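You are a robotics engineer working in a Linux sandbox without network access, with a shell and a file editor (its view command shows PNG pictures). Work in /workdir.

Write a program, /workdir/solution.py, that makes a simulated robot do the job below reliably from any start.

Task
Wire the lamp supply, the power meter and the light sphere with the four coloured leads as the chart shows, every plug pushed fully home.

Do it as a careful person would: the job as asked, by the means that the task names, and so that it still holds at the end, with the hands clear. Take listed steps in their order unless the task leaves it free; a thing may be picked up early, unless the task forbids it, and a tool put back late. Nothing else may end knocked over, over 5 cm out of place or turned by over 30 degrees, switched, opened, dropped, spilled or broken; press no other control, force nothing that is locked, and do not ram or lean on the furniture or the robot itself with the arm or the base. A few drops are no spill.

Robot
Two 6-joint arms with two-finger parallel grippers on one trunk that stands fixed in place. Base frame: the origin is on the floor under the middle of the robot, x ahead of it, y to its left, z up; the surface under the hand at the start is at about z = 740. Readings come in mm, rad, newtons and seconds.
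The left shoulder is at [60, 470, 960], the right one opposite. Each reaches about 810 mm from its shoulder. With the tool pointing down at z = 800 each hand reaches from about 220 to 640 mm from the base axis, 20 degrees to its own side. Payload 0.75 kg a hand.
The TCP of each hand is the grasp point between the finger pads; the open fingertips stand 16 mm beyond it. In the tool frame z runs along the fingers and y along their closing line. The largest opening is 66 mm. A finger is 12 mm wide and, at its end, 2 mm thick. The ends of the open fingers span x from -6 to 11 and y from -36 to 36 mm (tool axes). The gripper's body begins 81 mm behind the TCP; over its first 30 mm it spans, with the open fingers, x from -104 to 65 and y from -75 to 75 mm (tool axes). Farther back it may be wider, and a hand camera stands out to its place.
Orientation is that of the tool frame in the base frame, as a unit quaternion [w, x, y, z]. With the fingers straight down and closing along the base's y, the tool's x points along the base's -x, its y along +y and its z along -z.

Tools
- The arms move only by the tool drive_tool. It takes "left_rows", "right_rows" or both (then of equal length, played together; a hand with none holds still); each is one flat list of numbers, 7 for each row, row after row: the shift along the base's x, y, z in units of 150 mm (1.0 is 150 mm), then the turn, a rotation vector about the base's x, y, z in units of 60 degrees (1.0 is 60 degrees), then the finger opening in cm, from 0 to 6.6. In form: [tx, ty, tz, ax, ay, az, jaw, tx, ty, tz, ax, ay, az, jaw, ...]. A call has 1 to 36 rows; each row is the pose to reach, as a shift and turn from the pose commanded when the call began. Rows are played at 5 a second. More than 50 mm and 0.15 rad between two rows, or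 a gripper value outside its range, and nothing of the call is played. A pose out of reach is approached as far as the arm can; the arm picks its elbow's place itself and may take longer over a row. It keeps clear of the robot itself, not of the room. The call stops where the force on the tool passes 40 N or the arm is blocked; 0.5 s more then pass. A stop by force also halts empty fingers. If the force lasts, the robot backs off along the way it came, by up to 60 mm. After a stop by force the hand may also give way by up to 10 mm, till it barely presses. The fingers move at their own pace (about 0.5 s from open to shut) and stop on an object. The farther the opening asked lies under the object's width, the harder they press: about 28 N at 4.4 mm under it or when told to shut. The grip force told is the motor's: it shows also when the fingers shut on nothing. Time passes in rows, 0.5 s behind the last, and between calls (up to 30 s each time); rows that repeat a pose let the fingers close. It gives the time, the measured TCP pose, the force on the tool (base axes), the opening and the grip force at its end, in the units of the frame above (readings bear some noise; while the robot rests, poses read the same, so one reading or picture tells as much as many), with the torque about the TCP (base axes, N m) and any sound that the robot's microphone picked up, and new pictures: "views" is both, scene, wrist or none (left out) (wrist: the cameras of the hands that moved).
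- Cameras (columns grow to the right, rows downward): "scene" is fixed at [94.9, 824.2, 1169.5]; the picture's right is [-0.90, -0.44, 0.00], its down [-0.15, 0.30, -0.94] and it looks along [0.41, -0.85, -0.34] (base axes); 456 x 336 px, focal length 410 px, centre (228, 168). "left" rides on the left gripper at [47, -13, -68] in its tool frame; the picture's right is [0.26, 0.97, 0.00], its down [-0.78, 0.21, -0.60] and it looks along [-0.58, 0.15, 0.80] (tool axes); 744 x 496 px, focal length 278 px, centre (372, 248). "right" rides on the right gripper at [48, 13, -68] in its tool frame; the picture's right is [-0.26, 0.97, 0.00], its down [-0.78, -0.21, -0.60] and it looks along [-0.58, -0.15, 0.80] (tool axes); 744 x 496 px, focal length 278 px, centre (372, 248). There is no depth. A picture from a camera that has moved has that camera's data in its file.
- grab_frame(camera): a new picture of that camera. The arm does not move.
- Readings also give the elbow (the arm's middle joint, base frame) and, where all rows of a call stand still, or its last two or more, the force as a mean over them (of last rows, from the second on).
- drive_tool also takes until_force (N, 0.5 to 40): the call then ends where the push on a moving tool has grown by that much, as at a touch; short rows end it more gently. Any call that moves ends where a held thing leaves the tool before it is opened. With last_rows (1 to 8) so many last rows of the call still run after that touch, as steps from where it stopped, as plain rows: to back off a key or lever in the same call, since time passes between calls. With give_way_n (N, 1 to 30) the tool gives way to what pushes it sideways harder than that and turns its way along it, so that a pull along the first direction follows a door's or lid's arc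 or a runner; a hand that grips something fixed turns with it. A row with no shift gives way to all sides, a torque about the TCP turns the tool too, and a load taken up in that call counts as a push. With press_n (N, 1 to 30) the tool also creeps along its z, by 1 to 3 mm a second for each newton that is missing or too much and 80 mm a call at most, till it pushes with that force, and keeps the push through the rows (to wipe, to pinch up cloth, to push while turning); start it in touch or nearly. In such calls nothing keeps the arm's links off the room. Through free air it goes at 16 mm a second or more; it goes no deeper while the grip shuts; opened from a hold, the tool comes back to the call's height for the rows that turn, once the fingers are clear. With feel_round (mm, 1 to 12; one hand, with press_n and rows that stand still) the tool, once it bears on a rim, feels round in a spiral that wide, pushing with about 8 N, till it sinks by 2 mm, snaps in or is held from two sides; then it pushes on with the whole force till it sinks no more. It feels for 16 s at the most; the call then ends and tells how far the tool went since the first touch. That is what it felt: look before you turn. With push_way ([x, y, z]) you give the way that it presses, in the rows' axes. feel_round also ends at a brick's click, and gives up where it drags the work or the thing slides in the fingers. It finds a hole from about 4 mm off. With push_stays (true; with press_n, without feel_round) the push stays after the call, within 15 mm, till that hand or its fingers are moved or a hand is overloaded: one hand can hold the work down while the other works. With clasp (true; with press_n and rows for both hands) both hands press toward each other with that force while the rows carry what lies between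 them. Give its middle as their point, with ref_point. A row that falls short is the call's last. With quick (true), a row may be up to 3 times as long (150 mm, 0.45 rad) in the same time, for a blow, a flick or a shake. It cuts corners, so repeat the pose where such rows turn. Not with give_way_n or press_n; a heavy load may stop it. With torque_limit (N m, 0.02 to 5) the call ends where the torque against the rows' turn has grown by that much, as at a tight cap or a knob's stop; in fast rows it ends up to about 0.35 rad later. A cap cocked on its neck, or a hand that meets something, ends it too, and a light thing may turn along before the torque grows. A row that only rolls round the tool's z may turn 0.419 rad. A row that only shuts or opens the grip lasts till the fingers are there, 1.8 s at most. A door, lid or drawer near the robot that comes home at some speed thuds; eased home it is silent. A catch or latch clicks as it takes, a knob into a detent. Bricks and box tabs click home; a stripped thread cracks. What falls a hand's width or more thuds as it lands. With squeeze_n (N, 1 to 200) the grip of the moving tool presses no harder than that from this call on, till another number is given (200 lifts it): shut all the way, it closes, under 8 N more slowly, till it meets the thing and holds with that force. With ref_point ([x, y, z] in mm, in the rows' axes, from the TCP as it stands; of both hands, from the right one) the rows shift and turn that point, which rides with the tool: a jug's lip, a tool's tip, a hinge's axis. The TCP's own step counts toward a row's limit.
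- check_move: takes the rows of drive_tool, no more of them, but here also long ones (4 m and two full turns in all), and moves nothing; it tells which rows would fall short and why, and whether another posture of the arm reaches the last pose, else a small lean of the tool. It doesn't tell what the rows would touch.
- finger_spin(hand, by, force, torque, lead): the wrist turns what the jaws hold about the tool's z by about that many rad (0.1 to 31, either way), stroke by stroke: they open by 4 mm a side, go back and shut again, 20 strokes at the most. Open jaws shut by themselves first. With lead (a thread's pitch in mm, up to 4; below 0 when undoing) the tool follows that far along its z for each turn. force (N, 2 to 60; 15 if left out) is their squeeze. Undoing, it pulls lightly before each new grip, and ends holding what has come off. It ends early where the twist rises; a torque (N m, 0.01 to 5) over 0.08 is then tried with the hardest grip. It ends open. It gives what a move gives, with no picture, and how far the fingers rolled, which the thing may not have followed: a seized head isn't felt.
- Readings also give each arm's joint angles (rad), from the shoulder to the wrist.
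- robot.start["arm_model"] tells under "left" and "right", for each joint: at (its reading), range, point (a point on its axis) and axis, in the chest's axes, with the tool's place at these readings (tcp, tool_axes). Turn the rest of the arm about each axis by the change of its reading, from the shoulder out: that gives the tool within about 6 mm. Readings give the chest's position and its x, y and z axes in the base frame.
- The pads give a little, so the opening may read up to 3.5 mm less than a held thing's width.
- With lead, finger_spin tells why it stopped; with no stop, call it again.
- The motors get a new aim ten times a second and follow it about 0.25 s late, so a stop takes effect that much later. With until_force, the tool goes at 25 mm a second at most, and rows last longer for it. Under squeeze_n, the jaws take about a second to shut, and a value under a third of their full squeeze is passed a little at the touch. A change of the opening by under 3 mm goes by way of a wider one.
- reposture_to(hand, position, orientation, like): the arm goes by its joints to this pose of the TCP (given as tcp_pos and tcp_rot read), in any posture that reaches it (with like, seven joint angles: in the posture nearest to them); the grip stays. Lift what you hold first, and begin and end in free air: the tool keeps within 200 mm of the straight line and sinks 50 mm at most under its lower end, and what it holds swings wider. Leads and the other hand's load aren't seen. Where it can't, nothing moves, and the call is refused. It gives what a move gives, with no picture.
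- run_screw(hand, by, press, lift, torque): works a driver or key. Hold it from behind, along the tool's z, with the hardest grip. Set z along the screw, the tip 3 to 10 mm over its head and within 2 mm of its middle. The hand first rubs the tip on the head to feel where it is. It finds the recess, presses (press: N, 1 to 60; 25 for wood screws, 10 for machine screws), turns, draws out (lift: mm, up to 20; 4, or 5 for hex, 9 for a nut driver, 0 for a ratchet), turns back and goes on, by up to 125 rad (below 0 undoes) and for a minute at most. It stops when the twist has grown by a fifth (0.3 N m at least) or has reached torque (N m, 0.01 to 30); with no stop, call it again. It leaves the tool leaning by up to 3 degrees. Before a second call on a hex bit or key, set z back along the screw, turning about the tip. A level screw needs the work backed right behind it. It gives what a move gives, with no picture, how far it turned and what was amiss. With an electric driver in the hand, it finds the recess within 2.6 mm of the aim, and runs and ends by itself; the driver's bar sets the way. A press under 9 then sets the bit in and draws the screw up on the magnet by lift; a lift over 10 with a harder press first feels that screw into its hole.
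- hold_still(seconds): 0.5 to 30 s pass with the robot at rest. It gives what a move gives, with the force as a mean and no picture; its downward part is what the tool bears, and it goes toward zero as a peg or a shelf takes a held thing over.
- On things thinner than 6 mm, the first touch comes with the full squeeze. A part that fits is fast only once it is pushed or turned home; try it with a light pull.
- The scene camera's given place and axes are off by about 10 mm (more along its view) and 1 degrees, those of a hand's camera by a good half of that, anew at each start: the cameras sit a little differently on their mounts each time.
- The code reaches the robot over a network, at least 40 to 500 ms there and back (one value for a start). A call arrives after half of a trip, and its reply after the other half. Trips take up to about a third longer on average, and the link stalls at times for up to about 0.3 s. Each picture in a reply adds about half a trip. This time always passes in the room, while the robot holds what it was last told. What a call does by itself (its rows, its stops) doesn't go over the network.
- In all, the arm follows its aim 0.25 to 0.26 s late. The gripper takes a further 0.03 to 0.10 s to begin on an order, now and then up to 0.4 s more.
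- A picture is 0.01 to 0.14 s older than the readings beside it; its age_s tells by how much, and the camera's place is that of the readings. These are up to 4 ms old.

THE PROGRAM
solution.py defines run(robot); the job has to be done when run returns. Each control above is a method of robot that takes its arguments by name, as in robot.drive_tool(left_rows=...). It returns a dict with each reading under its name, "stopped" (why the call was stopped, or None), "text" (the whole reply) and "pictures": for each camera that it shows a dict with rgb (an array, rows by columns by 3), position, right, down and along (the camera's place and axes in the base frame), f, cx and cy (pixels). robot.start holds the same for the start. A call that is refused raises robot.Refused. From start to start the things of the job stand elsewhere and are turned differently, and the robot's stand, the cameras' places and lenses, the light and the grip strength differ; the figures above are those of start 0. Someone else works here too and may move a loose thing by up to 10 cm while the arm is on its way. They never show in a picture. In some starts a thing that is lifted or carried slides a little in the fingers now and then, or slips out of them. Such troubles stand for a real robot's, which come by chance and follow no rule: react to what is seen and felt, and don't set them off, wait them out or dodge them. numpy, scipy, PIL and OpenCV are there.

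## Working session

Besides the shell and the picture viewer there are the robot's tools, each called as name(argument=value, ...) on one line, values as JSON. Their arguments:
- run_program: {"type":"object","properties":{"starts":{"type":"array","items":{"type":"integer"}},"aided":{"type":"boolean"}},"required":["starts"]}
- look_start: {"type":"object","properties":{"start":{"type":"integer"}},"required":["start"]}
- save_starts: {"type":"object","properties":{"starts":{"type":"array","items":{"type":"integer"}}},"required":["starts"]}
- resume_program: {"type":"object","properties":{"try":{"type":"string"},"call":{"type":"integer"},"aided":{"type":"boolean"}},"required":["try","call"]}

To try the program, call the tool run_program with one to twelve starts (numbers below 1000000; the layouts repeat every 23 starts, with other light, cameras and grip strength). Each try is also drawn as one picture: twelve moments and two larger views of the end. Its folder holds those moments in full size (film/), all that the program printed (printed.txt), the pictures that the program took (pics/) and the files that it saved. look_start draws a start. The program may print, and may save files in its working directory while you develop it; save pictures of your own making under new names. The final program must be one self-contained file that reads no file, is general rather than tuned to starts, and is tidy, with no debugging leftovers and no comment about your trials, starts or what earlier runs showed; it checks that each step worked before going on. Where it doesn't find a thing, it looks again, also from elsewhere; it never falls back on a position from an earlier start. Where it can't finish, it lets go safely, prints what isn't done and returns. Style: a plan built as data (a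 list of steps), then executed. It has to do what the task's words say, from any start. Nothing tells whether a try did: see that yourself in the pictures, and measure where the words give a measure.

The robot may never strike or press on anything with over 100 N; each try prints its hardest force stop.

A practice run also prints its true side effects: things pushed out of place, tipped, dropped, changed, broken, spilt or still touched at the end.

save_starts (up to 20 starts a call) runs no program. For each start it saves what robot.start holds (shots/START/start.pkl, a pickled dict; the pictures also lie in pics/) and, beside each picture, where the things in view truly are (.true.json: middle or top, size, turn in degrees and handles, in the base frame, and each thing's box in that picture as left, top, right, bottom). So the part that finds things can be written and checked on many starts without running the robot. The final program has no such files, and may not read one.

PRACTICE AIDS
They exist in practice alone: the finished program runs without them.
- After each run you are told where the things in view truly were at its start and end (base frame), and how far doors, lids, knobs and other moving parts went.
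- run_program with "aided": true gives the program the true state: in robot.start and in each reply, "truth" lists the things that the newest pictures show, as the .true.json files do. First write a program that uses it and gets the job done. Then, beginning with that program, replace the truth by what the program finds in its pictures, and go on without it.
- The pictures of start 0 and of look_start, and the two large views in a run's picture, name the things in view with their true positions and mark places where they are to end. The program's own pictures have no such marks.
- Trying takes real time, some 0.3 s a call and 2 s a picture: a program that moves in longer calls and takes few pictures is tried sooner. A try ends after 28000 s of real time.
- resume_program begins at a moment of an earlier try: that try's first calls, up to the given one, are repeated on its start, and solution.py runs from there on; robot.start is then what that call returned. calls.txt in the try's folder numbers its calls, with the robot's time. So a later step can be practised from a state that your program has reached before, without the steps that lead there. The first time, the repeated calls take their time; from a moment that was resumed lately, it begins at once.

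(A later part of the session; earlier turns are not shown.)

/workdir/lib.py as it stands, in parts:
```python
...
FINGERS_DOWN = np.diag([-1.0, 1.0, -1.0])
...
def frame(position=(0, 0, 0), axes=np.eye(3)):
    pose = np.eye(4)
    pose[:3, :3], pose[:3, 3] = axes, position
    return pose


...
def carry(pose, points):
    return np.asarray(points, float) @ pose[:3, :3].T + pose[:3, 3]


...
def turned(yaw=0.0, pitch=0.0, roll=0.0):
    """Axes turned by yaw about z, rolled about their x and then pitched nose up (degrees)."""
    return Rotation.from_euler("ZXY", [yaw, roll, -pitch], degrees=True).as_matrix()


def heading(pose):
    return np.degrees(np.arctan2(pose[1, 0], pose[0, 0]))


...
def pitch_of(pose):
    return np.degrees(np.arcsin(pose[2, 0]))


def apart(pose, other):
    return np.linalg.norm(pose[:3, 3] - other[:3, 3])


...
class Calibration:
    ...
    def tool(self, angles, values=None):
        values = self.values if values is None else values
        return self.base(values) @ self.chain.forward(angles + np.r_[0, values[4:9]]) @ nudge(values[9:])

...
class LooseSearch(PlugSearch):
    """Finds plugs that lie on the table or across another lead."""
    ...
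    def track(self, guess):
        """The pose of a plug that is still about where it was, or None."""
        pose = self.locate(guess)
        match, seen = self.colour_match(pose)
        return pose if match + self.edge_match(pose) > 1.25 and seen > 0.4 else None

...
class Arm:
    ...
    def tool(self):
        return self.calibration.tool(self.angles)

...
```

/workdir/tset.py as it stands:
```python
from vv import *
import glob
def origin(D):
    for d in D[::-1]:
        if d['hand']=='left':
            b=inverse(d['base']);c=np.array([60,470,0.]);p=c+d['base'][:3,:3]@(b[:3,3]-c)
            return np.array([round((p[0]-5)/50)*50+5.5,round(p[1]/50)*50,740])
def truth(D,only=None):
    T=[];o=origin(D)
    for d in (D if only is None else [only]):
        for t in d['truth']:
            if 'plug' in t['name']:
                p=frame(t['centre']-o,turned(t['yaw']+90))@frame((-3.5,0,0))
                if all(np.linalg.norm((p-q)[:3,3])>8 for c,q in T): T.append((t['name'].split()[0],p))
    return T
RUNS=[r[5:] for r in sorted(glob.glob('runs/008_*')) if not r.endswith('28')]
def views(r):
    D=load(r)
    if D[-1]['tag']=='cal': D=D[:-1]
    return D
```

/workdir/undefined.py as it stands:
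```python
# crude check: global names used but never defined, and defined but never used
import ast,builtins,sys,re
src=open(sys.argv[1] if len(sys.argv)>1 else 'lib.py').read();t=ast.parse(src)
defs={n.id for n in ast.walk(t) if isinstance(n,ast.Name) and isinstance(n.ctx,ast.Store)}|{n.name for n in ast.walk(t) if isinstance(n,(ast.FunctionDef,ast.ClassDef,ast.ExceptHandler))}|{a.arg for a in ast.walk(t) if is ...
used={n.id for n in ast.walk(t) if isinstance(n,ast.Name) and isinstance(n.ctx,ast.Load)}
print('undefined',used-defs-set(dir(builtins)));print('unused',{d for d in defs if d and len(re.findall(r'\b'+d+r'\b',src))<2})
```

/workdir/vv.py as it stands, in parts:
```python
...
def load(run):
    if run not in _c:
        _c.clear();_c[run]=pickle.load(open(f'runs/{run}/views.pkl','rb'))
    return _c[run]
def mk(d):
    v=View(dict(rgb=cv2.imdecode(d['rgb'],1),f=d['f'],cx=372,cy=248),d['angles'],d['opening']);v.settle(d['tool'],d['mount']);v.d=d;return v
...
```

```bash
cd /workdir && cat > tr.sh <<'E'
#!/bin/bash
# tr.sh run-prefix: troubles per try
for d in runs/$1*; do echo "== ${d#runs/} $(grep -E '^cpu' $d/printed.txt) $(grep -c '  TAKE' $d/printed.txt) takes $(grep -c "snap" $d/printed.txt) snaps"; awk '/^    (held|see|track|depth)/{v=($1=="depth")?$3:$2} /^(connect|inspect|find|park|calibrate|letting|Not done|Traceback|[A-Za-z]*Error)|PUSH_HOME|!call.*(stopped|reach|thud)/ && !/: done$/ && !/still empty/{print "  v" v, substr($0,1,110)}' $d/printed.txt; done
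E
chmod +x tr.sh; ./tr.sh 010
```

```text
== 010_start47 cpu 31 calls 314 views 129 9 takes 8 snaps
  v61 connect meter IN L: the red plug jams in the mouth of meter IN L
== 010_start48 cpu 28 calls 330 views 132 9 takes 8 snaps
  v41 connect meter IN L: the red plug sits badly in the fingers
  v122   PUSH_HOME 1
== 010_start52 cpu 33 calls 304 views 123 11 takes 8 snaps
  v46 connect meter IN L: the red plug is not where it was
  v73 connect meter OUT L: the yellow plug sits badly in the fingers
  v78 connect meter OUT L: the yellow plug sits badly in the fingers
== 010_start54 cpu 27 calls 309 views 128 9 takes 8 snaps
  v39 connect supply L: the red plug sits badly in the fingers
== 010_start55 cpu 35 calls 521 views 172 8 takes 8 snaps
  v58   PUSH_HOME 6
  v60 connect sphere L: the plug in sphere L is not fully home
  v60   PUSH_HOME 6
  v62 connect sphere L: the plug in sphere L is not fully home
  v62   PUSH_HOME 6
  v64 connect sphere L: the plug in sphere L is not fully home
  v123   PUSH_HOME 6
  v125 connect sphere L: the plug in sphere L is not fully home
  v125   PUSH_HOME 6
  v127 connect sphere L: the plug in sphere L is not fully home
  v127   PUSH_HOME 6
  v129 connect sphere L: the plug in sphere L is not fully home
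  v138   PUSH_HOME 6
  v140 connect sphere L: the plug in sphere L is not fully home
  v140   PUSH_HOME 6
  v142 connect sphere L: the plug in sphere L is not fully home
  v142   PUSH_HOME 6
  v144 connect sphere L: the plug in sphere L is not fully home
  v154   PUSH_HOME 6
  v156 connect sphere L: the plug in sphere L is not fully home
  v156   PUSH_HOME 6
  v158 connect sphere L: the plug in sphere L is not fully home
  v158   PUSH_HOME 6
  v160 connect sphere L: the plug in sphere L is not fully home
  v169   PUSH_HOME 6
  v171 connect sphere L: the plug in sphere L is not fully home
  v171   PUSH_HOME 6
  v171 Traceback (most recent call last):
== 010_start57 cpu 27 calls 259 views 105 9 takes 8 snaps
  v61       !call 154  {'right hand out of reach, approached as f': "row 1 (row 1: the arm can't take that pose from
  v62       !call 156  {'right hand out of reach, approached as f': "row 1 (row 1: the arm can't take that pose from
  v63       !call 158 stopped in row 9 (right hand): the force on the tool passed its limit at 49 N (t 
  v63 connect meter OUT L: the right hand met something on its way
== 010_start62 cpu 40 calls 361 views 149 16 takes 8 snaps
  v102 connect supply N: the black plug is not where it was
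  v104 connect supply N: the black plug needs another grasp
  v105 connect supply N: the black plug needs another grasp
  v113 connect supply N: the black plug needs another grasp
  v114 connect supply N: the black plug needs another grasp
  v115 connect supply N: the black plug needs another grasp
  v123 connect supply N: the black plug needs another grasp
  v128 connect supply N: the black plug is not properly in the fingers
  v128       !call 311  {'left hand out of reach, approached as fa': "row 8 (row 8: the arm can't take that pose from
  v128       !call 312  {'left hand out of reach, approached as fa': "row 2 (row 2: the arm can't take that pose from
== 010_start65 cpu 90 calls 521 views 194 24 takes 8 snaps
  v57       !call 140 stopped in row 8 (right hand): the force on the tool passed its limit at 43 N (t 
  v57 connect sphere N: the right hand met something on its way
  v57       !call 141 stopped in row 4 (right hand): the force on the tool passed its limit at 47 N (t 
  v57 letting go: the right hand met something on its way
  v57       !call 143 stopped in row 11 (right hand): the arm was blocked; the commanded pose is now t 
  v57 connect sphere N: the right hand met something on its way
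  v57       !call 144 stopped in row 3 (right hand): the force on the tool passed its limit at 40 N (t 
  v57 connect sphere N: the right hand met something on its way
  v57       !call 145 stopped in row 3 (right hand): the force on the tool passed its limit at 43 N (t 
  v57 connect meter OUT L: the right hand met something on its way
  v57       !call 146 stopped in row 3 (right hand): the force on the tool passed its limit at 48 N (t 
  v57 connect meter OUT L: the right hand met something on its way
  v57       !call 147 stopped in row 3 (right hand): the force on the tool passed its limit at 46 N (t 
  v57 connect meter OUT L: the right hand met something on its way
  v72 connect meter OUT N: the blue plug needs another grasp
  v83 connect meter OUT N: the right hand cannot reach [-111.  164.   26.]
  v91 connect meter OUT N: the blue plug sits badly in the fingers
  v119 inspect meter IN L: there is no red plug in meter IN L
  v141 connect meter OUT L: the yellow plug sits badly in the fingers
  v164       !call 438  {'left hand out of reach, approached as fa': 'row 21 (row 21: the arm is stretched; short by 
  v176       !call 472 stopped in row 1 (left hand): the force on the tool passed its limit at 40 N (th 
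  v176 connect meter OUT N: the blue plug does not come within reach of its socket
  v180       !call 489  {'left hand out of reach, approached as fa': 'row 13 (row 13: the arm is stretched; short by 
  v193 Traceback (most recent call last):
```

```bash
cd /workdir && cat > lg.sh <<'E'
#!/bin/bash
# lg.sh run from to : log lines between two view ids
awk -v a=$2 -v b=$3 '/^    (held|see|track|depth)/{v=($1=="depth")?$3:$2} v>=a && v<=b' runs/$1/printed.txt | grep -v ": done$" | sed -E 's/\[ +/[/g; s/ +\]/]/g; s/  +/ /g; s/-0\.([] ])/0\1/g' | cut -c1-${4:-150}
E
chmod +x lg.sh; ./lg.sh 010_start55 50 62; echo; ./lg.sh 010_start47 56 61; echo; ./lg.sh 010_start48 38 41; ./lg.sh 010_start48 116 123;  python3 vv.py 010_start55 6 1.7 52 53 54 55 56 57 58 59 60 010_start47 58 59 60 61 010_start48 40 41 010_start52 73 78 010_start54 39
```

```text
 held 50 m0.58 slip [-0.5 -0.1 0 -0.2 -1.1] pads [-6.4 0.1 -0.1] up 0.5 tip [-5.8 -222.3 44.4]
 hole None TIP [-5.5 2.3 -0.4]
 held 51 m0.67 slip [-0.4 -0.2 -0.3 -0.2 -1.4] pads [-6.2 0.3 0.2] up 0.8 tip [-4.5 -224.1 44.8]
 hole None TIP [-4.3 0.5 0.1]
 held 52 m0.69 slip [-0.1 -0.1 -0.2 -0.2 -1.4] pads [-6.3 0.3 0.4] up 0.9 tip [2.4 -223.6 44.9]
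 hole None TIP [2.5 1.1 0.1]
 push [5. 0. 0.] 2 went [4.8 0.4 -0.4] F [-10.6 -6.6 5.6]
 held 53 m0.69 slip [0.7 -0.1 -0.3 -0.1 -1.2] pads [-7.1 0.3 0.7] up 1.4 tip [7.8 -224.2 44.9]
 push [10.6 -0.2 0.1] 10 went [6.1 1. -1.2] F [-27.5 -11.8 9.7]
 held 54 m0.79 slip [0.6 -0.3 -0.2 0.1 -2.] pads [-7.3 0.4 0.9] up 2.5 tip [14.1 -224.2 44.7]
 push [1. -0.6 0.8] 3 went [0.3 0.2 -0.5] F [-30.7 -11.4 8.5]
 held 55 m0.79 slip [0.4 0 -0.1 0.2 0.] pads [-7.8 0.3 0.9] up 2.5 tip [15. -224.6 44.7]
 push [1. -0.5 0.8] 3 went [0.5 0.3 -0.4] F [-32. -9.9 7.5]
 held 56 m0.71 slip [0.3 -0.4 -0.2 -0.1 -1.4] pads [-7.8 0.8 1.3] up 3.5 tip [15.2 -224.4 44.9]
 depth 6 58 14.3
 PUSH_HOME 6
 down err [1.3 1. 1.9] tips 41.8 F [-3.7 -3.1 3.2]
 down err [0.8 1.7 2.3] tips 40.4 F [-4.8 -4.6 2.]
 depth 6 60 13.9
connect sphere L: the plug in sphere L is not fully home
 PUSH_HOME 6
 down err [0.8 1.1 1.9] tips 41.8 F [-4.1 -2.8 2.7]
 down err [0.7 1.2 1.9] tips 40.0 F [-4.5 -4.6 2.2]
 depth 6 62 13.6
connect sphere L: the plug in sphere L is not fully home
 PUSH_HOME 6
 down err [2. 1.6 1.7] tips 41.6 F [-5. -5.2 2.8]
 down err [1.6 1.7 1.4] tips 39.6 F [-4.3 -3.2 2.8]
 push [6.4 -0.6 0.] 3 went [0.4 1.1 -2.3] F [-17.6 -9.2 5.9]
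 push [1. -1.3 1.6] 8 went [0.4 -0.4 -0.2] F [-20.7 -6.3 4.2]
 push [1. -1.1 1.8] 5 went [0.3 -0.1 0.3] F [-23.2 -3.7 2.6]
 push [0. -1. 1.6] 4 went [0.3 -0.3 0.3] F [-24.3 -1.7 -0.2]

 held 56 m0.96 slip [-0.3 0.5 0.5 0.8 -1.3] pads [-3. 1.1 0.4] up 2.9 tip [4. 84.9 45.1]
 held 57 m0.97 slip [0.2 0 -0.1 0.9 -0.9] pads [-3.2 1.1 0.5] up 1.7 tip [3.1 85.1 45.3]
 hole [85.1 45.6] TIP [3. -0.1 -0.5]
 push [4.5 0. 0.] 2 went [2. -0.7 -1.] F [-15.8 10.2 3.7]
 held 58 m0.93 slip [-0.2 0.3 0.3 0.9 -1.6] pads [-2.9 0.9 0.2] up 2.9 tip [4.6 84.8 45.]
 held 59 m0.93 slip [0.3 -0.1 -0.2 0.8 -1.2] pads [-3.2 1.1 0.5] up 1.9 tip [3.5 85. 45.2]
 hole [85. 45.4] TIP [3.3 0. -0.5]
 push [4.2 0. 0.] 2 went [2.4 -0.1 0] F [-16.6 11.1 3.8]
 held 60 m0.93 slip [0. 0.1 0.1 0.7 -1.] pads [-3.1 1. 0.3] up 2.2 tip [5.3 84.7 45.]
 push [12.7 0.4 1.2] 10 went [6. -1.4 -2.6] F [-33.4 15.8 4.2]
 held 61 m0.93 slip [-2.6 -3.1 -3.3 -46.9 -19.6] pads [1.6 0. 5.3] up 21.6 tip [5.7 84.1 48.7]
connect meter IN L: the red plug jams in the mouth of meter IN L
 LAY (-70,85,6.5 y0 u-0 r0) call 145

 held 38 m0.78 slip [0.2 -0.1 -0.3 -1.7 -0.8] pads [-2.1 0.9 0.9] up 1.2 tip [-14.3 83. 40.3]
 hole [84.9 44.5] TIP [-14.4 -1.9 -4.3]
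 held 39 m0.81 slip [0.1 -0.1 -0.2 -1.4 -0.3] pads [-2.1 0.9 1.] up 0.6 tip [-3.6 85.6 44.9]
 hole [84.6 44.5] TIP [-3.6 1. 0.4]
 held 40 m0.81 slip [0.2 -0.1 -0.2 -1.5 -0.3] pads [-2.3 0.9 1.1] up 0.6 tip [2.3 84. 45.3]
 hole [84.3 44.8] TIP [2.2 -0.3 0.6]
 push [5.3 0. 0.] 2 went [3.2 -0.5 -1.1] F [-10.4 8.5 3.9]
 held 41 m0.77 slip [-0.6 2.3 3.7 -35.1 -25.7] pads [-2.8 0.4 -2.] up 25.5 tip [1.1 82.1 63.2]
connect meter IN L: the red plug sits badly in the fingers
 LAY (-105,60,6.5 y0 u-0 r0) call 100
 depth 1 116 15.5
 depth 2 117 16.6
 depth 3 118 16.8
 depth 4 119 17.0
 depth 5 120 17.2
 depth 6 121 17.5
 depth 7 122 17.8
ORDER [] 
 PUSH_HOME 1
 down err [0.2 -0.6 -0.2] tips 39.8 F [-4.2 2.2 3.]
 push [4.5 0.5 0.2] 3 went [0.3 -0.7 -1.6] F [-12.3 4.3 3.7]
 push [1. 1. 1.3] 8 went [0.6 0.4 0.4] F [-19.1 5.5 2.8]
 push [1. 0.7 1.] 5 went [0.2 0.1 0.2] F [-22.3 3.7 1.3]
 push [0. 0.7 0.9] 4 went [0.2 -0.1 0.] F [-25. 0. 3.4]
 depth 1 123 16.0
```

View /workdir/tmp/m.png

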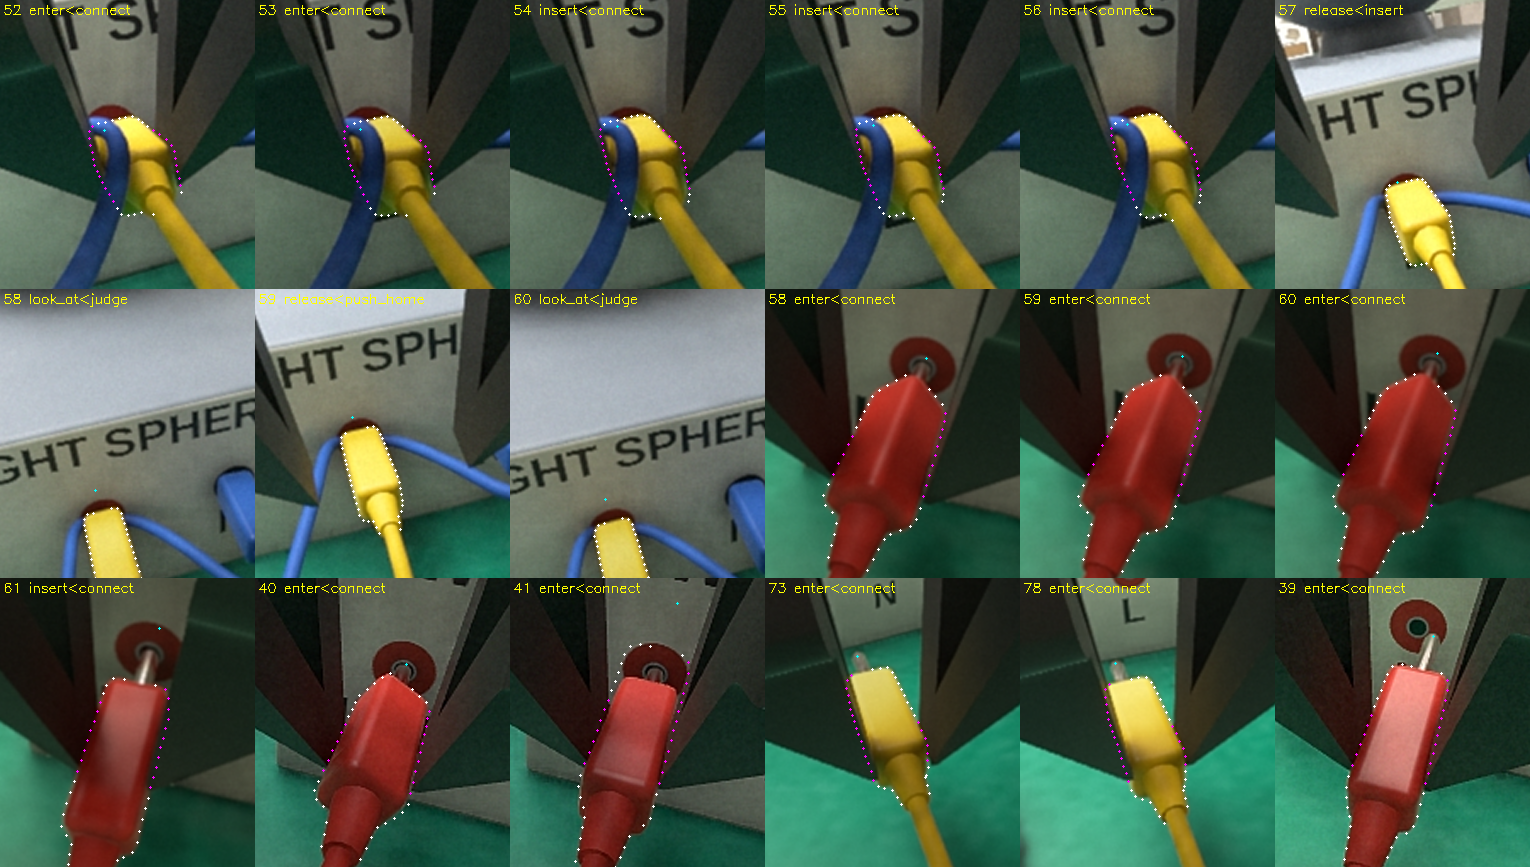

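```bash
cd /workdir && grep -hE "TAKE|GRIP" runs/010*/printed.txt | awk '/TAKE/{for(i=1;i<=NF;i++) if($i=="roll") r=$(i+1); pr=$7} /GRIP/{if(r!=0||$2>12.6||$2<11) printf "roll %s plug %s open %s; ", r, pr, $2}'; echo; ./lg.sh 010_start52 69 79 120| grep -v "see\|down"; ./lg.sh 010_start54 35 39| grep -v "see\|down"; ./lg.sh 010_start57 59 64 | grep -v "see"; ./lg.sh 010_start65 52 58 | grep -v "see\|stopped\|met some"; python3 - <<'E'
from vv import *
D=load('010_start55');last=None
for i,d in enumerate(D):
    for t in d['truth']:
        if t['name']=='black plug' and abs(t['centre'][1]-265)<3 and t['centre'][2]>780 and t['centre']!=last: last=t['centre'];print(i,d['tag'],last)
E
```

```text
roll 0 plug r3) open 17.0; roll 10 plug r-4) open 11.8; roll -10 plug r-0) open 11.8; roll 0 plug r0) open 16.2; roll 10 plug r-20) open 11.9; roll -10 plug r-13) open 12.0; roll 10 plug r3) open 12.2; roll -10 plug r0) open 12.2; roll 10 plug r-2) open 12.0; roll -20 plug r-16) open 12.1; roll -10 plug r-5) open 11.9; roll 20 plug r-0) open 12.1; roll 10 plug r-20) open 11.9; roll 10 plug r-7) open 11.9; roll 10 plug r-5) open 12.0; roll -10 plug r21) open 11.9; roll -10 plug r-5) open 11.9; 
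 track 69 (-110,-235,13.0 y-7 u-2 r3)
 track 70 (-110,-235,12.6 y-7 u-3 r1)
 track 71 (-112,-234,14.7 y-9 u-7 r-2)
 track 72 (-112,-234,15.6 y-8 u-7 r-1)
 GRIP 12.0 29.3
 ENTER 4 right [0. 0.] call 178
 held 73 m1.00 slip [8.3 0.5 -6.3 -0.2 -5.3] pads [-14. -0.2 5.5] up -0.9 tip [-84.6 -233.9 52.3]
connect meter OUT L: the yellow plug sits badly in the fingers
 LAY (-105,-210,6.5 y0 u-0 r0) call 179
 TAKE 4 yellow (-90,-209,9.1 y-2 u7 r-27) right tilt 23 roll 0 yaw 0.0 cost 0.2 call 185
 track 76 (-97,-206,15.5 y0 u-6 r-1)
 track 77 (-97,-206,15.5 y0 u-6 r-2)
 GRIP 12.0 29.3
 ENTER 4 right [0. 0.] call 193
 held 78 m1.00 slip [8.9 0.2 -6.9 0.1 -5.8] pads [-12.6 0 7.9] up -0.2 tip [-72.7 -205.5 47.9]
connect meter OUT L: the yellow plug sits badly in the fingers
 LAY (-105,-210,6.5 y0 u-0 r0) call 194
 TAKE 4 yellow (-94,-210,8.5 y-3 u5 r-18) right tilt 23 roll 0 yaw 0.0 cost 0.2 call 200
 track 35 (-82,17,9.4 y12 u-3 r6)
 track 36 (-82,18,8.4 y15 u-1 r0)
 track 37 (-81,18,8.5 y15 u-1 r2)
 GRIP 12.0 21.9
 ENTER 0 left [0.2 0.] call 91
 held 38 m1.00 slip [1.7 -0.1 -0.8 0.1 -0.1] pads [-3.7 0.1 2.] up -1.5 tip [-68.6 27. 37.2]
 held 39 m1.00 slip [1.5 0.1 -0.7 0.6 -18.] pads [-4.2 0. 4.2] up 17.7 tip [-17.5 258.2 51.5]
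 hole [264.5 45.8] TIP [-17.5 -6.3 5.6]
connect supply L: the red plug sits badly in the fingers
 LAY (-105,115,6.5 y0 u-0 r0) call 95
 depth 5 59 17.9
 TAKE 4 yellow (-87,-240,6.9 y5 u1 r12) right tilt 23 roll 0 yaw 0.0 cost 0.2 call 149
 down err [0.9 -1.8 1.9] tips 18.0 F [-1.1 -0.3 2.7]
 track 61 (-89,-242,9.3 y6 u3 r4)
 !call 154 {'right hand out of reach, approached as f': "row 1 (row 1: the arm can't take that pose from this posture; short by 6.0 mm and 0.035 rad)"
 down err [1.1 -4. 15.7] tips 16.0 F [-4.4 -2.3 2.4]
 track 62 (-90,-241,11.5 y6 u-4 r2)
 !call 156 {'right hand out of reach, approached as f': "row 1 (row 1: the arm can't take that pose from this posture; short by 6.0 mm and 0.105 rad)"
 down err [1.1 -5. 13.2] tips 14.8 F [-4.5 -2. 2.6]
 track 63 (-91,-241,12.6 y5 u-2 r0)
 !call 158 stopped in row 9 (right hand): the force on the tool passed its limit at 49 N (t 
connect meter OUT L: the right hand met something on its way
 TAKE 4 yellow (-82,-241,8.2 y9 u3 r26) right tilt 23 roll 0 yaw 0.0 cost 0.2 call 161
 TAKE 7 blue (-114,88,7.4 y-68 u-1 r-0) right tilt -12 roll 20 yaw 0 cost 2.0 call 126
 track 53 (-115,88,8.3 y-62 u0 r-6)
 down err [0.5 -5.6 -4.6] tips 8.5 F [-0.1 -1.8 4.2]
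 track 54 (-112,79,6.8 y-66 u-2 r1)
 down err [-0.1 0.5 1.1] tips 6.4 F [-2. -2.5 4.6]
 track 55 (-112,80,7.1 y-66 u-2 r-3)
 down err [2. -2.3 0.4] tips 2.9 F [-4.2 -6. 6.5]
 track 56 (-111,79,7.4 y-70 u-2 r0)
 down err [2.4 -1.9 1.3] tips 2.4 F [-4.7 -8.4 7.6]
 track 57 (-112,78,7.3 y-71 u-3 r-1)
 GRIP 12.1 31.2
 LAY (-140,-100,6.5 y0 u-0 r0) call 139
 LAY (-140,-100,6.5 y0 u-0 r0) call 140
 TAKE 4 yellow (-118,-215,7.6 y-27 u2 r7) right tilt 23 roll 0 yaw 0.0 cost 0.2 call 144
 TAKE 4 yellow (-118,-215,7.6 y-27 u2 r7) right tilt 23 roll 0 yaw 0.0 cost 0.2 call 145
 TAKE 4 yellow (-118,-215,7.6 y-27 u2 r7) right tilt 23 roll 0 yaw 0.0 cost 0.2 call 146
 !call 148 {'heard': 'pop'}
 TAKE 5 blue (-153,98,7.8 y-105 u-1 r-6) left tilt 23 roll 0 yaw 0 cost 0.0 call 149
93 enter<connect [468.0, 264.0, 786.0]
94 enter<connect [476.0, 264.0, 786.0]
95 enter<connect [480.0, 264.0, 786.0]
96 insert<connect [488.0, 264.0, 786.0]
97 release<insert [491.0, 265.0, 785.0]
```

View /workdir/runs/010_start65/film.png

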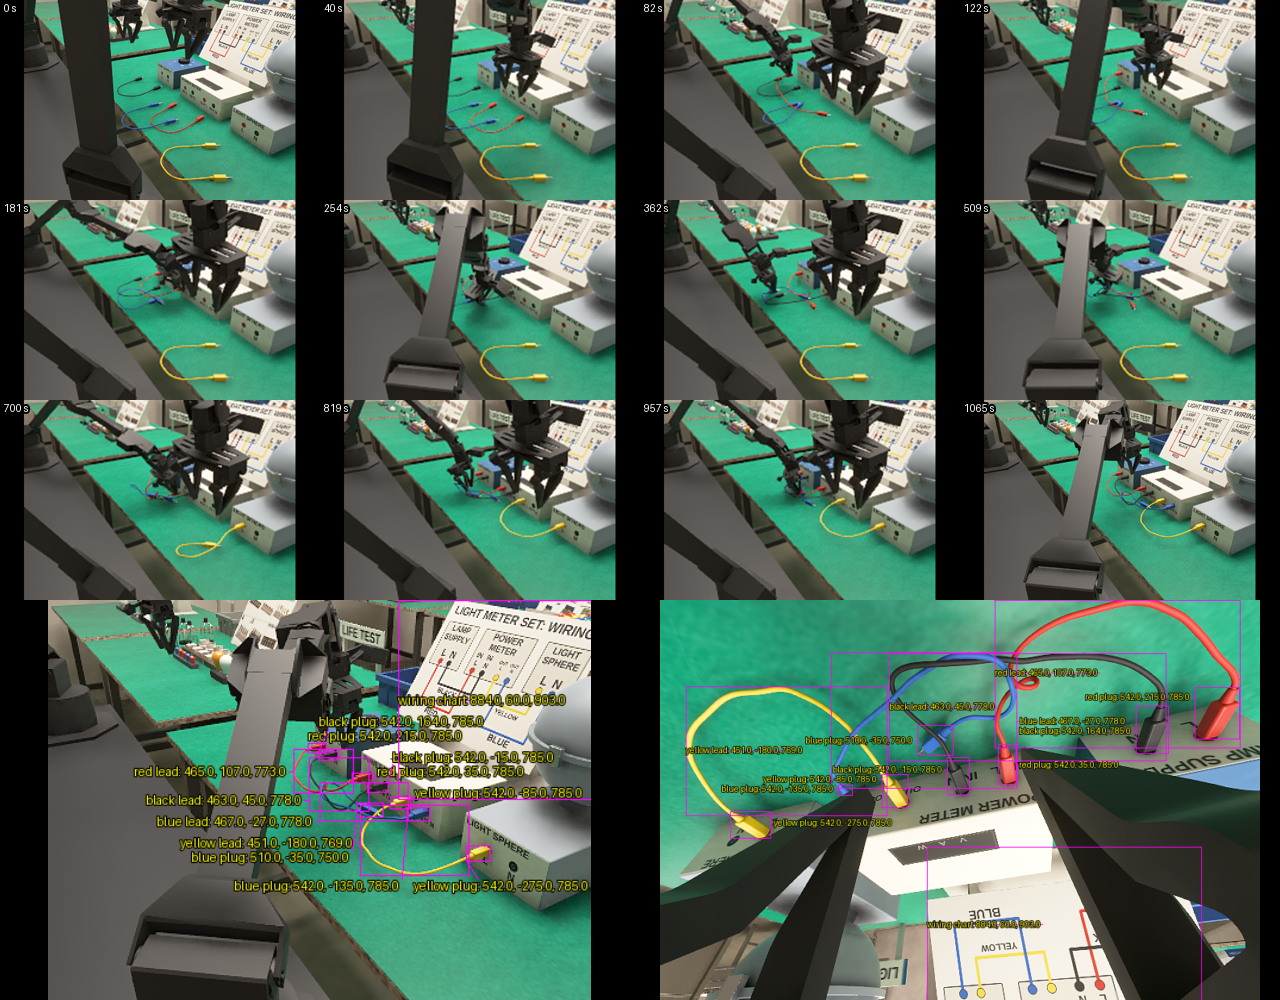

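```bash
cd /workdir
python3 - <<'E'
from vv import *
np.set_printoptions(precision=2)
for r,a,b in (('010_start65',138,148),('010_start57',150,159)):
    for m in pickle.load(open(f'runs/{r}/moves.pkl','rb')):
        if a<=m['call']<=b: print(m['call'],m['tag'],m['tool'][:3,3].round(),'z',m['tool'][:3,2],'F',m['force'].round(),m['opening'],m['angles'],m['aims'][0] if '57' in r else '')
D=load('010_start57');print([d['chain']['limits'].T for d in D if 'chain' in d][1])
E
grep -n -B2 -A2 snap runs/010_start55/printed.txt | grep -A4 -B2 "push.*\] [458] went" | head -12 | cut -c1-120
python3 vv.py 010_start65 4 0.5 50 53 57 58 010_start52 69 72 77 010_start57 63 010_start62 101 102 104 123
```

```text
138 take [-108.   73.   22.] z [ 0.26  0.31 -0.92] F [-1. -4.  7.] 12.5 [ 0.91  0.97  1.07 -0.03  0.71  2.02] 
139 take [-117.   85.   47.] z [ 0.25  0.28 -0.93] F [ 0. -0. -7.] 12.1 [ 0.94  0.96  0.99 -0.06  0.83  2.09] 
140 carry_to [-101.   29.   87.] z [ 0.19  0.38 -0.91] F [ 6.  8. -6.] 12.3 [0.81 0.75 1.27 0.19 0.73 1.47] 
141 carry_to [-100.   26.   86.] z [ 0.17  0.41 -0.89] F [ 7.  8. -6.] 12.4 [0.79 0.74 1.3  0.26 0.7  1.3 ] 
142 open_hands [-101.   25.   85.] z [ 0.17  0.41 -0.9 ] F [ 5.  6. -5.] 25.8 [0.79 0.75 1.29 0.25 0.71 1.3 ] 
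143 travel [-103.   15.  108.] z [ 0.17 -0.06 -0.98] F [ 16.  16. -11.] 66.0 [ 0.89  0.95  0.77 -0.18  1.39  1.09] 
144 travel [-102.   15.  108.] z [ 0.17 -0.06 -0.98] F [ 8.  7. -7.] 66.0 [ 0.89  0.95  0.77 -0.19  1.38  1.11] 
145 travel [-106.   17.   89.] z [ 0.19 -0.03 -0.98] F [ 1.  1. -6.] 42.3 [ 0.9   0.93  0.86 -0.19  1.28  1.14] 
146 travel [-108.   14.   88.] z [ 0.22 -0.01 -0.97] F [ 3.  3. -6.] 47.0 [ 0.9   0.88  0.97 -0.21  1.18  1.18] 
147 travel [-109.   16.   88.] z [ 0.25  0.01 -0.97] F [ 3.  3. -5.] 42.0 [ 0.91  0.85  1.03 -0.23  1.12  1.21] 
148 travel [-188.   72.  152.] z [ 0.16 -0.03 -0.99] F [ -8. -14.  -2.] 65.6 [ 1.06  0.9   0.72 -0.16  1.5   0.97] 
150 travel [-107. -239.   56.] z [ 0.39  0.06 -0.92] F [-4. -1.  4.] 39.8 [ 0.44  0.24  2.36 -0.61  0.18  0.9 ] [ 0.7   0.45  1.79 -0.45  0.61  1.  ]
152 take [ -93. -245.   36.] z [ 0.47  0.04 -0.88] F [-1. -0.  3.] 23.8 [ 0.44  0.33  2.37 -1.66  0.15  1.95] [ 0.44  0.31  2.38 -1.43  0.15  1.72]
154 take [ -94. -244.   34.] z [ 0.45  0.03 -0.89] F [-4. -2.  2.] 23.8 [ 0.43  0.34  2.35 -1.44  0.14  1.71] [ 0.42  0.37  2.3  -0.88  0.14  1.14]
156 take [ -93. -242.   33.] z [ 0.42  0.04 -0.91] F [-4. -2.  3.] 23.8 [ 0.43  0.34  2.33 -1.16  0.14  1.44] [ 0.42  0.37  2.25 -0.45  0.23  0.71]
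158 take [ -92. -236.   31.] z [ 0.36  0.03 -0.93] F [-3. -2.  5.] 24.0 [ 0.44  0.36  2.27 -0.68  0.19  0.99] [ 0.44  0.37  2.27 -0.63  0.2   0.92]
159 open_hands [-104. -237.   57.] z [ 0.36  0.02 -0.93] F [ 5.  3. -5.] 23.8 [ 0.45  0.25  2.31 -0.53  0.26  0.84] [ 0.44  0.33  2.29 -0.65  0.21  0.96]
[[-3.05 -1.82  0.03 -3.05 -1.83 -3.05]
 [ 3.05  1.22  3.11  3.05  2.2   3.05]]
--
258-    push [ 5.2 -0.1 -0.1] 3 went [ 0.3  1.1 -1.7] F [-14.2  -6.8   4.9]
259-    push [ 1.  -0.9  1.1] 8 went [ 0.2  0.  -0. ] F [-21.6  -7.    3.5]
260:      !call 322  {'heard': 'snap'}
261-    push [ 1.  -0.9  1.1] 5 went [ 0.5 -0.6  0.5] F [-27.2  -7.6   2.6]
262-    depth 6 125 14.4
```

View /workdir/tmp/m.png

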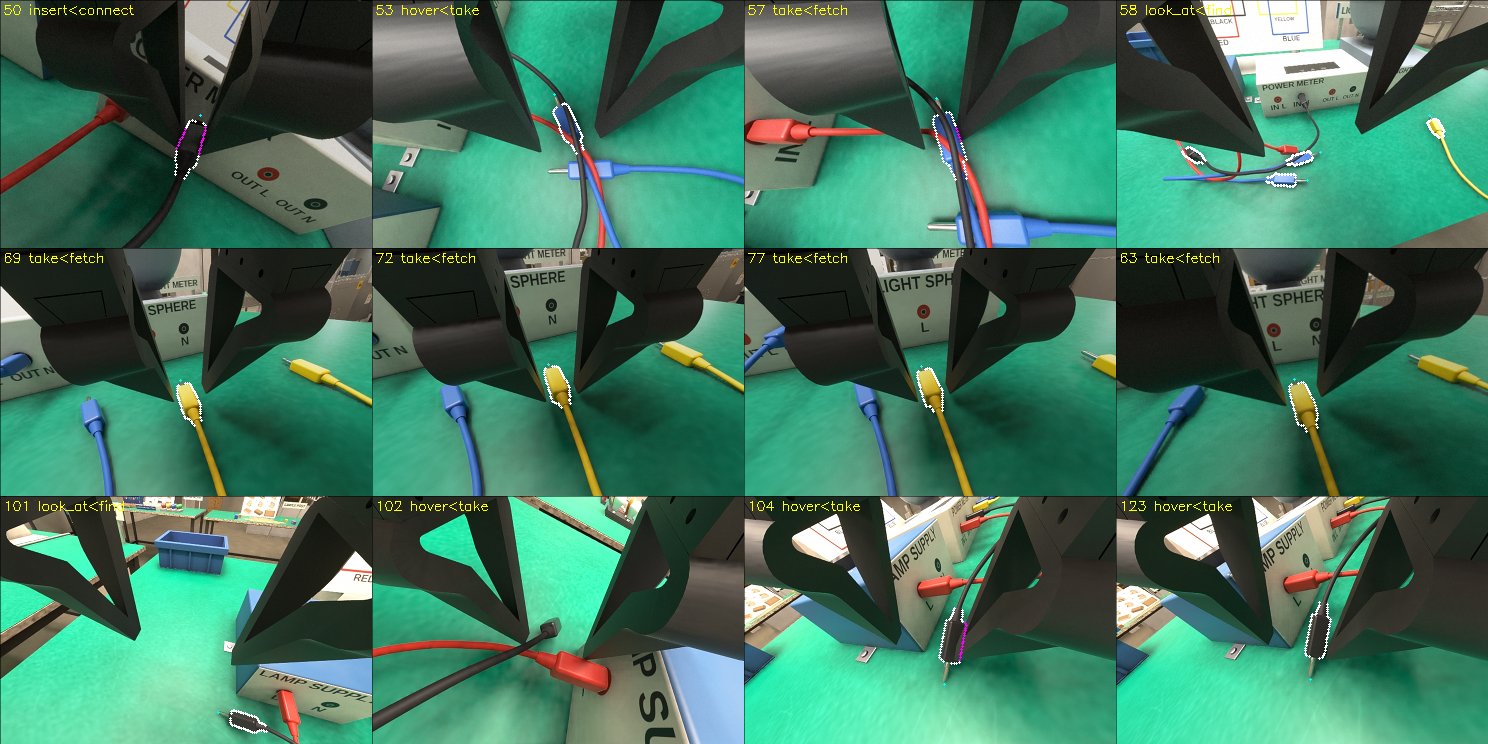

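```bash
cd /workdir && cat > t2.py <<'E'
from tset import *
import lib
from multiprocessing import Pool
cv2.setNumThreads(1)
old=lib.contrast_image
W={"red": (-1, 1, 0), "yellow": (-1, 0, 1), "blue": (0, 1, -1)}
def variant(k):
    def f(rgb,c,exact=True):
        if c=='black' or k=='exact': return old(rgb,c,True)
        w=np.float32(W[c])
        if k=='ratio': return old(rgb,c,False)
        if k=='diff': return rgb@w
        if k=='r150': return 250*(rgb@w)/(rgb@abs(w)+150)
    return f
def one(r):
    D=load(r);o=origin(D);E=[]
    for i,d in enumerate(D):
        if not d['tag'].startswith(('take','hover')): continue
        v=mk(d);T=[t for t in d['truth'] if 'plug' in t['name']]
        if not T: continue
        t=min(T,key=lambda t:np.linalg.norm(t['centre']-o-carry(v.tool,(0,0,25))));c=t['name'].split()[0]
        if t['centre'][2]>746.5 or c=='black': continue
        tp=frame(t['centre']-o+[0,0,.5],turned(heading(v.tool@frame(axes=FINGERS_DOWN))))@frame((-3.5,0,0))
        if apart(tp,v.tool)>70: continue
        for k in ('exact','diff','r150','ratio'):
            lib.contrast_image=variant(k);L=LooseSearch(v,c,v.clear)
            if k!='ratio': L.bleed=0.45
            p=L.track(tp@frame((2,1,0),turned(3)))
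            E.append((c,k,np.full(3,99) if p is None else np.r_[p[2,3]-6.5,pitch_of(p),apart(p,tp)]))
    return E
if __name__=='__main__':
    E=sum(Pool(2).map(one,[r[5:] for r in sorted(glob.glob('runs/010_*'))]),[])
    for c in W:
        for k in ('exact','diff','r150','ratio'):
            A=np.array([e for cc,kk,e in E if (cc,kk)==(c,k)]);n=(A[:,0]==99).sum();A=A[A[:,0]<99]
            print(c,k,len(A),'none',n,'z',np.percentile(A[:,0],[0,5,50,95,100]),'pitch',np.percentile(A[:,1],[0,5,95,100]),'dist',np.percentile(A[:,2],[50,95,100]))
E
time python3 t2.py; ./lg.sh 010_start62 100 129 130| grep -v "inspect\|depth" | head -42;  python3 vv.py 010_start55 5 2 44 45 46 47 48
```

```text
red exact 51 none 0 z [-0.8 -0.3  0.2  1.   2.2] pitch [-5.  -2.6  0.9  3.7] dist [1.1 2.4 4.5]
red diff 51 none 0 z [0.2 0.3 0.6 1.6 2.2] pitch [-4.9 -1.5  0.9  1.2] dist [1.3 2.1 2.9]
red r150 51 none 0 z [0.4 0.5 1.  1.7 2. ] pitch [-3.4 -0.6  1.2  1.5] dist [1.3 2.7 3.1]
red ratio 51 none 0 z [1.  1.1 1.7 2.8 3.6] pitch [-14.3  -0.8   2.    2.5] dist [2.1 4.3 4.7]
yellow exact 80 none 0 z [-0.7 -0.2  0.5  1.2  2.9] pitch [-4.6 -1.2  0.6  0.9] dist [1.3 2.5 3.8]
yellow diff 80 none 0 z [-0.5  0.1  1.   1.6  2.7] pitch [-1.  -0.6  1.2  1.3] dist [1.5 2.5 3.5]
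yellow r150 80 none 0 z [-0.4  0.4  1.7  3.3  4.2] pitch [-1.1 -0.8  2.5  2.7] dist [2.1 4.1 6.4]
yellow ratio 80 none 0 z [ 0.3  1.3  3.   8.1 10.7] pitch [-7.8 -6.2  4.7  7.6] dist [ 4.4 11.4 13.8]
blue exact 47 none 0 z [-0.9 -0.8  0.3  1.3  2.1] pitch [-6.9 -4.   1.1  1.3] dist [1.6 5.1 6.2]
blue diff 47 none 0 z [-0.5 -0.4  0.4  1.1  2.9] pitch [-7.9 -3.7  1.   1.2] dist [1.5 3.8 6. ]
blue r150 47 none 0 z [-0.4 -0.1  0.5  1.3  1.6] pitch [-6.8 -3.7  1.3  1.6] dist [1.5 4.3 5.3]
blue ratio 47 none 0 z [-0.   0.   0.7  1.6  1.8] pitch [-6.9 -2.6  1.9  2. ] dist [1.6 4.2 5.6]
 see 101 look_ black(-32,300,7.8 y88 u-3 r23)
 TAKE 1 black (-32,300,7.8 y88 u-3 r23) left tilt 5 roll -20 yaw 0 cost 3.2 call 242
 see 102 hover 
 track 102 False
connect supply N: the black plug is not where it was
 see 103 look_ black(-30,308,6.4 y97 u-0 r4)
 TAKE 1 black (-30,308,6.4 y97 u-0 r4) left tilt 5 roll 28 yaw 180 cost 4.5 call 247
 see 104 hover 
 track 104 (-37,306,21.7 y80 u-32 r36)
connect supply N: the black plug needs another grasp
 TAKE 1 black (-30,308,6.4 y97 u-0 r4) left tilt 5 roll 28 yaw 180 cost 4.5 call 250
 see 105 hover 
 track 105 (-36,304,18.8 y83 u-29 r30)
connect supply N: the black plug needs another grasp
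ORDER [1] 1(-30,308,6.4 y97 u-0 r4)
 TAKE 1 black (-30,308,6.4 y97 u-0 r4) left tilt 5 roll 28 yaw 180 cost 4.5 call 268
 see 113 hover 
 track 113 (-38,306,22.1 y85 u-26 r-45)
connect supply N: the black plug needs another grasp
 TAKE 1 black (-30,308,6.4 y97 u-0 r4) left tilt 5 roll 28 yaw 180 cost 4.5 call 272
 see 114 hover 
 track 114 (-38,307,22.0 y85 u-27 r-10)
connect supply N: the black plug needs another grasp
 TAKE 1 black (-30,308,6.4 y97 u-0 r4) left tilt 5 roll 28 yaw 180 cost 4.5 call 275
 see 115 hover 
 track 115 (-38,307,22.0 y84 u-28 r-9)
connect supply N: the black plug needs another grasp
ORDER [1] 1(-30,308,6.4 y97 u-0 r4)
 TAKE 1 black (-30,308,6.4 y97 u-0 r4) left tilt 5 roll 28 yaw 180 cost 4.5 call 293
 see 123 hover black(-36,305,19.8 y81 u-32 r-16)
connect supply N: the black plug needs another grasp
 TAKE 1 black (-36,305,19.8 y81 u-32 r-16) left tilt 23 roll -20 yaw 0.0 cost 3.1 call 297
 see 124 hover black(-35,309,17.0 y76 u-31 r-41)
 down err [-3.3 2.7 -4.4] tips 22.5 F [-0.9 -0.7 3.5]
 track 125 (-35,308,17.9 y76 u-34 r-48)
 down err [-0.9 1.9 -2.7] tips 17.9 F [0.8 -0.5 3.5]
 track 126 (-31,306,18.3 y67 u-34 r31)
 GRIP 12.1 21.2
 ENTER 1 left [0. 0.] call 306
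 held 127 m0.73 slip [-3.9 -0.2 -1.3 0.3 3.2] pads [-2.4 0.2 4.3] up -37.0 tip [-21. 309.9 36.2]
 held 128 NONE
connect supply N: the black plug is not properly in the fingers
real	0m36.503s
user	1m8.744s
sys	0m0.548s
```

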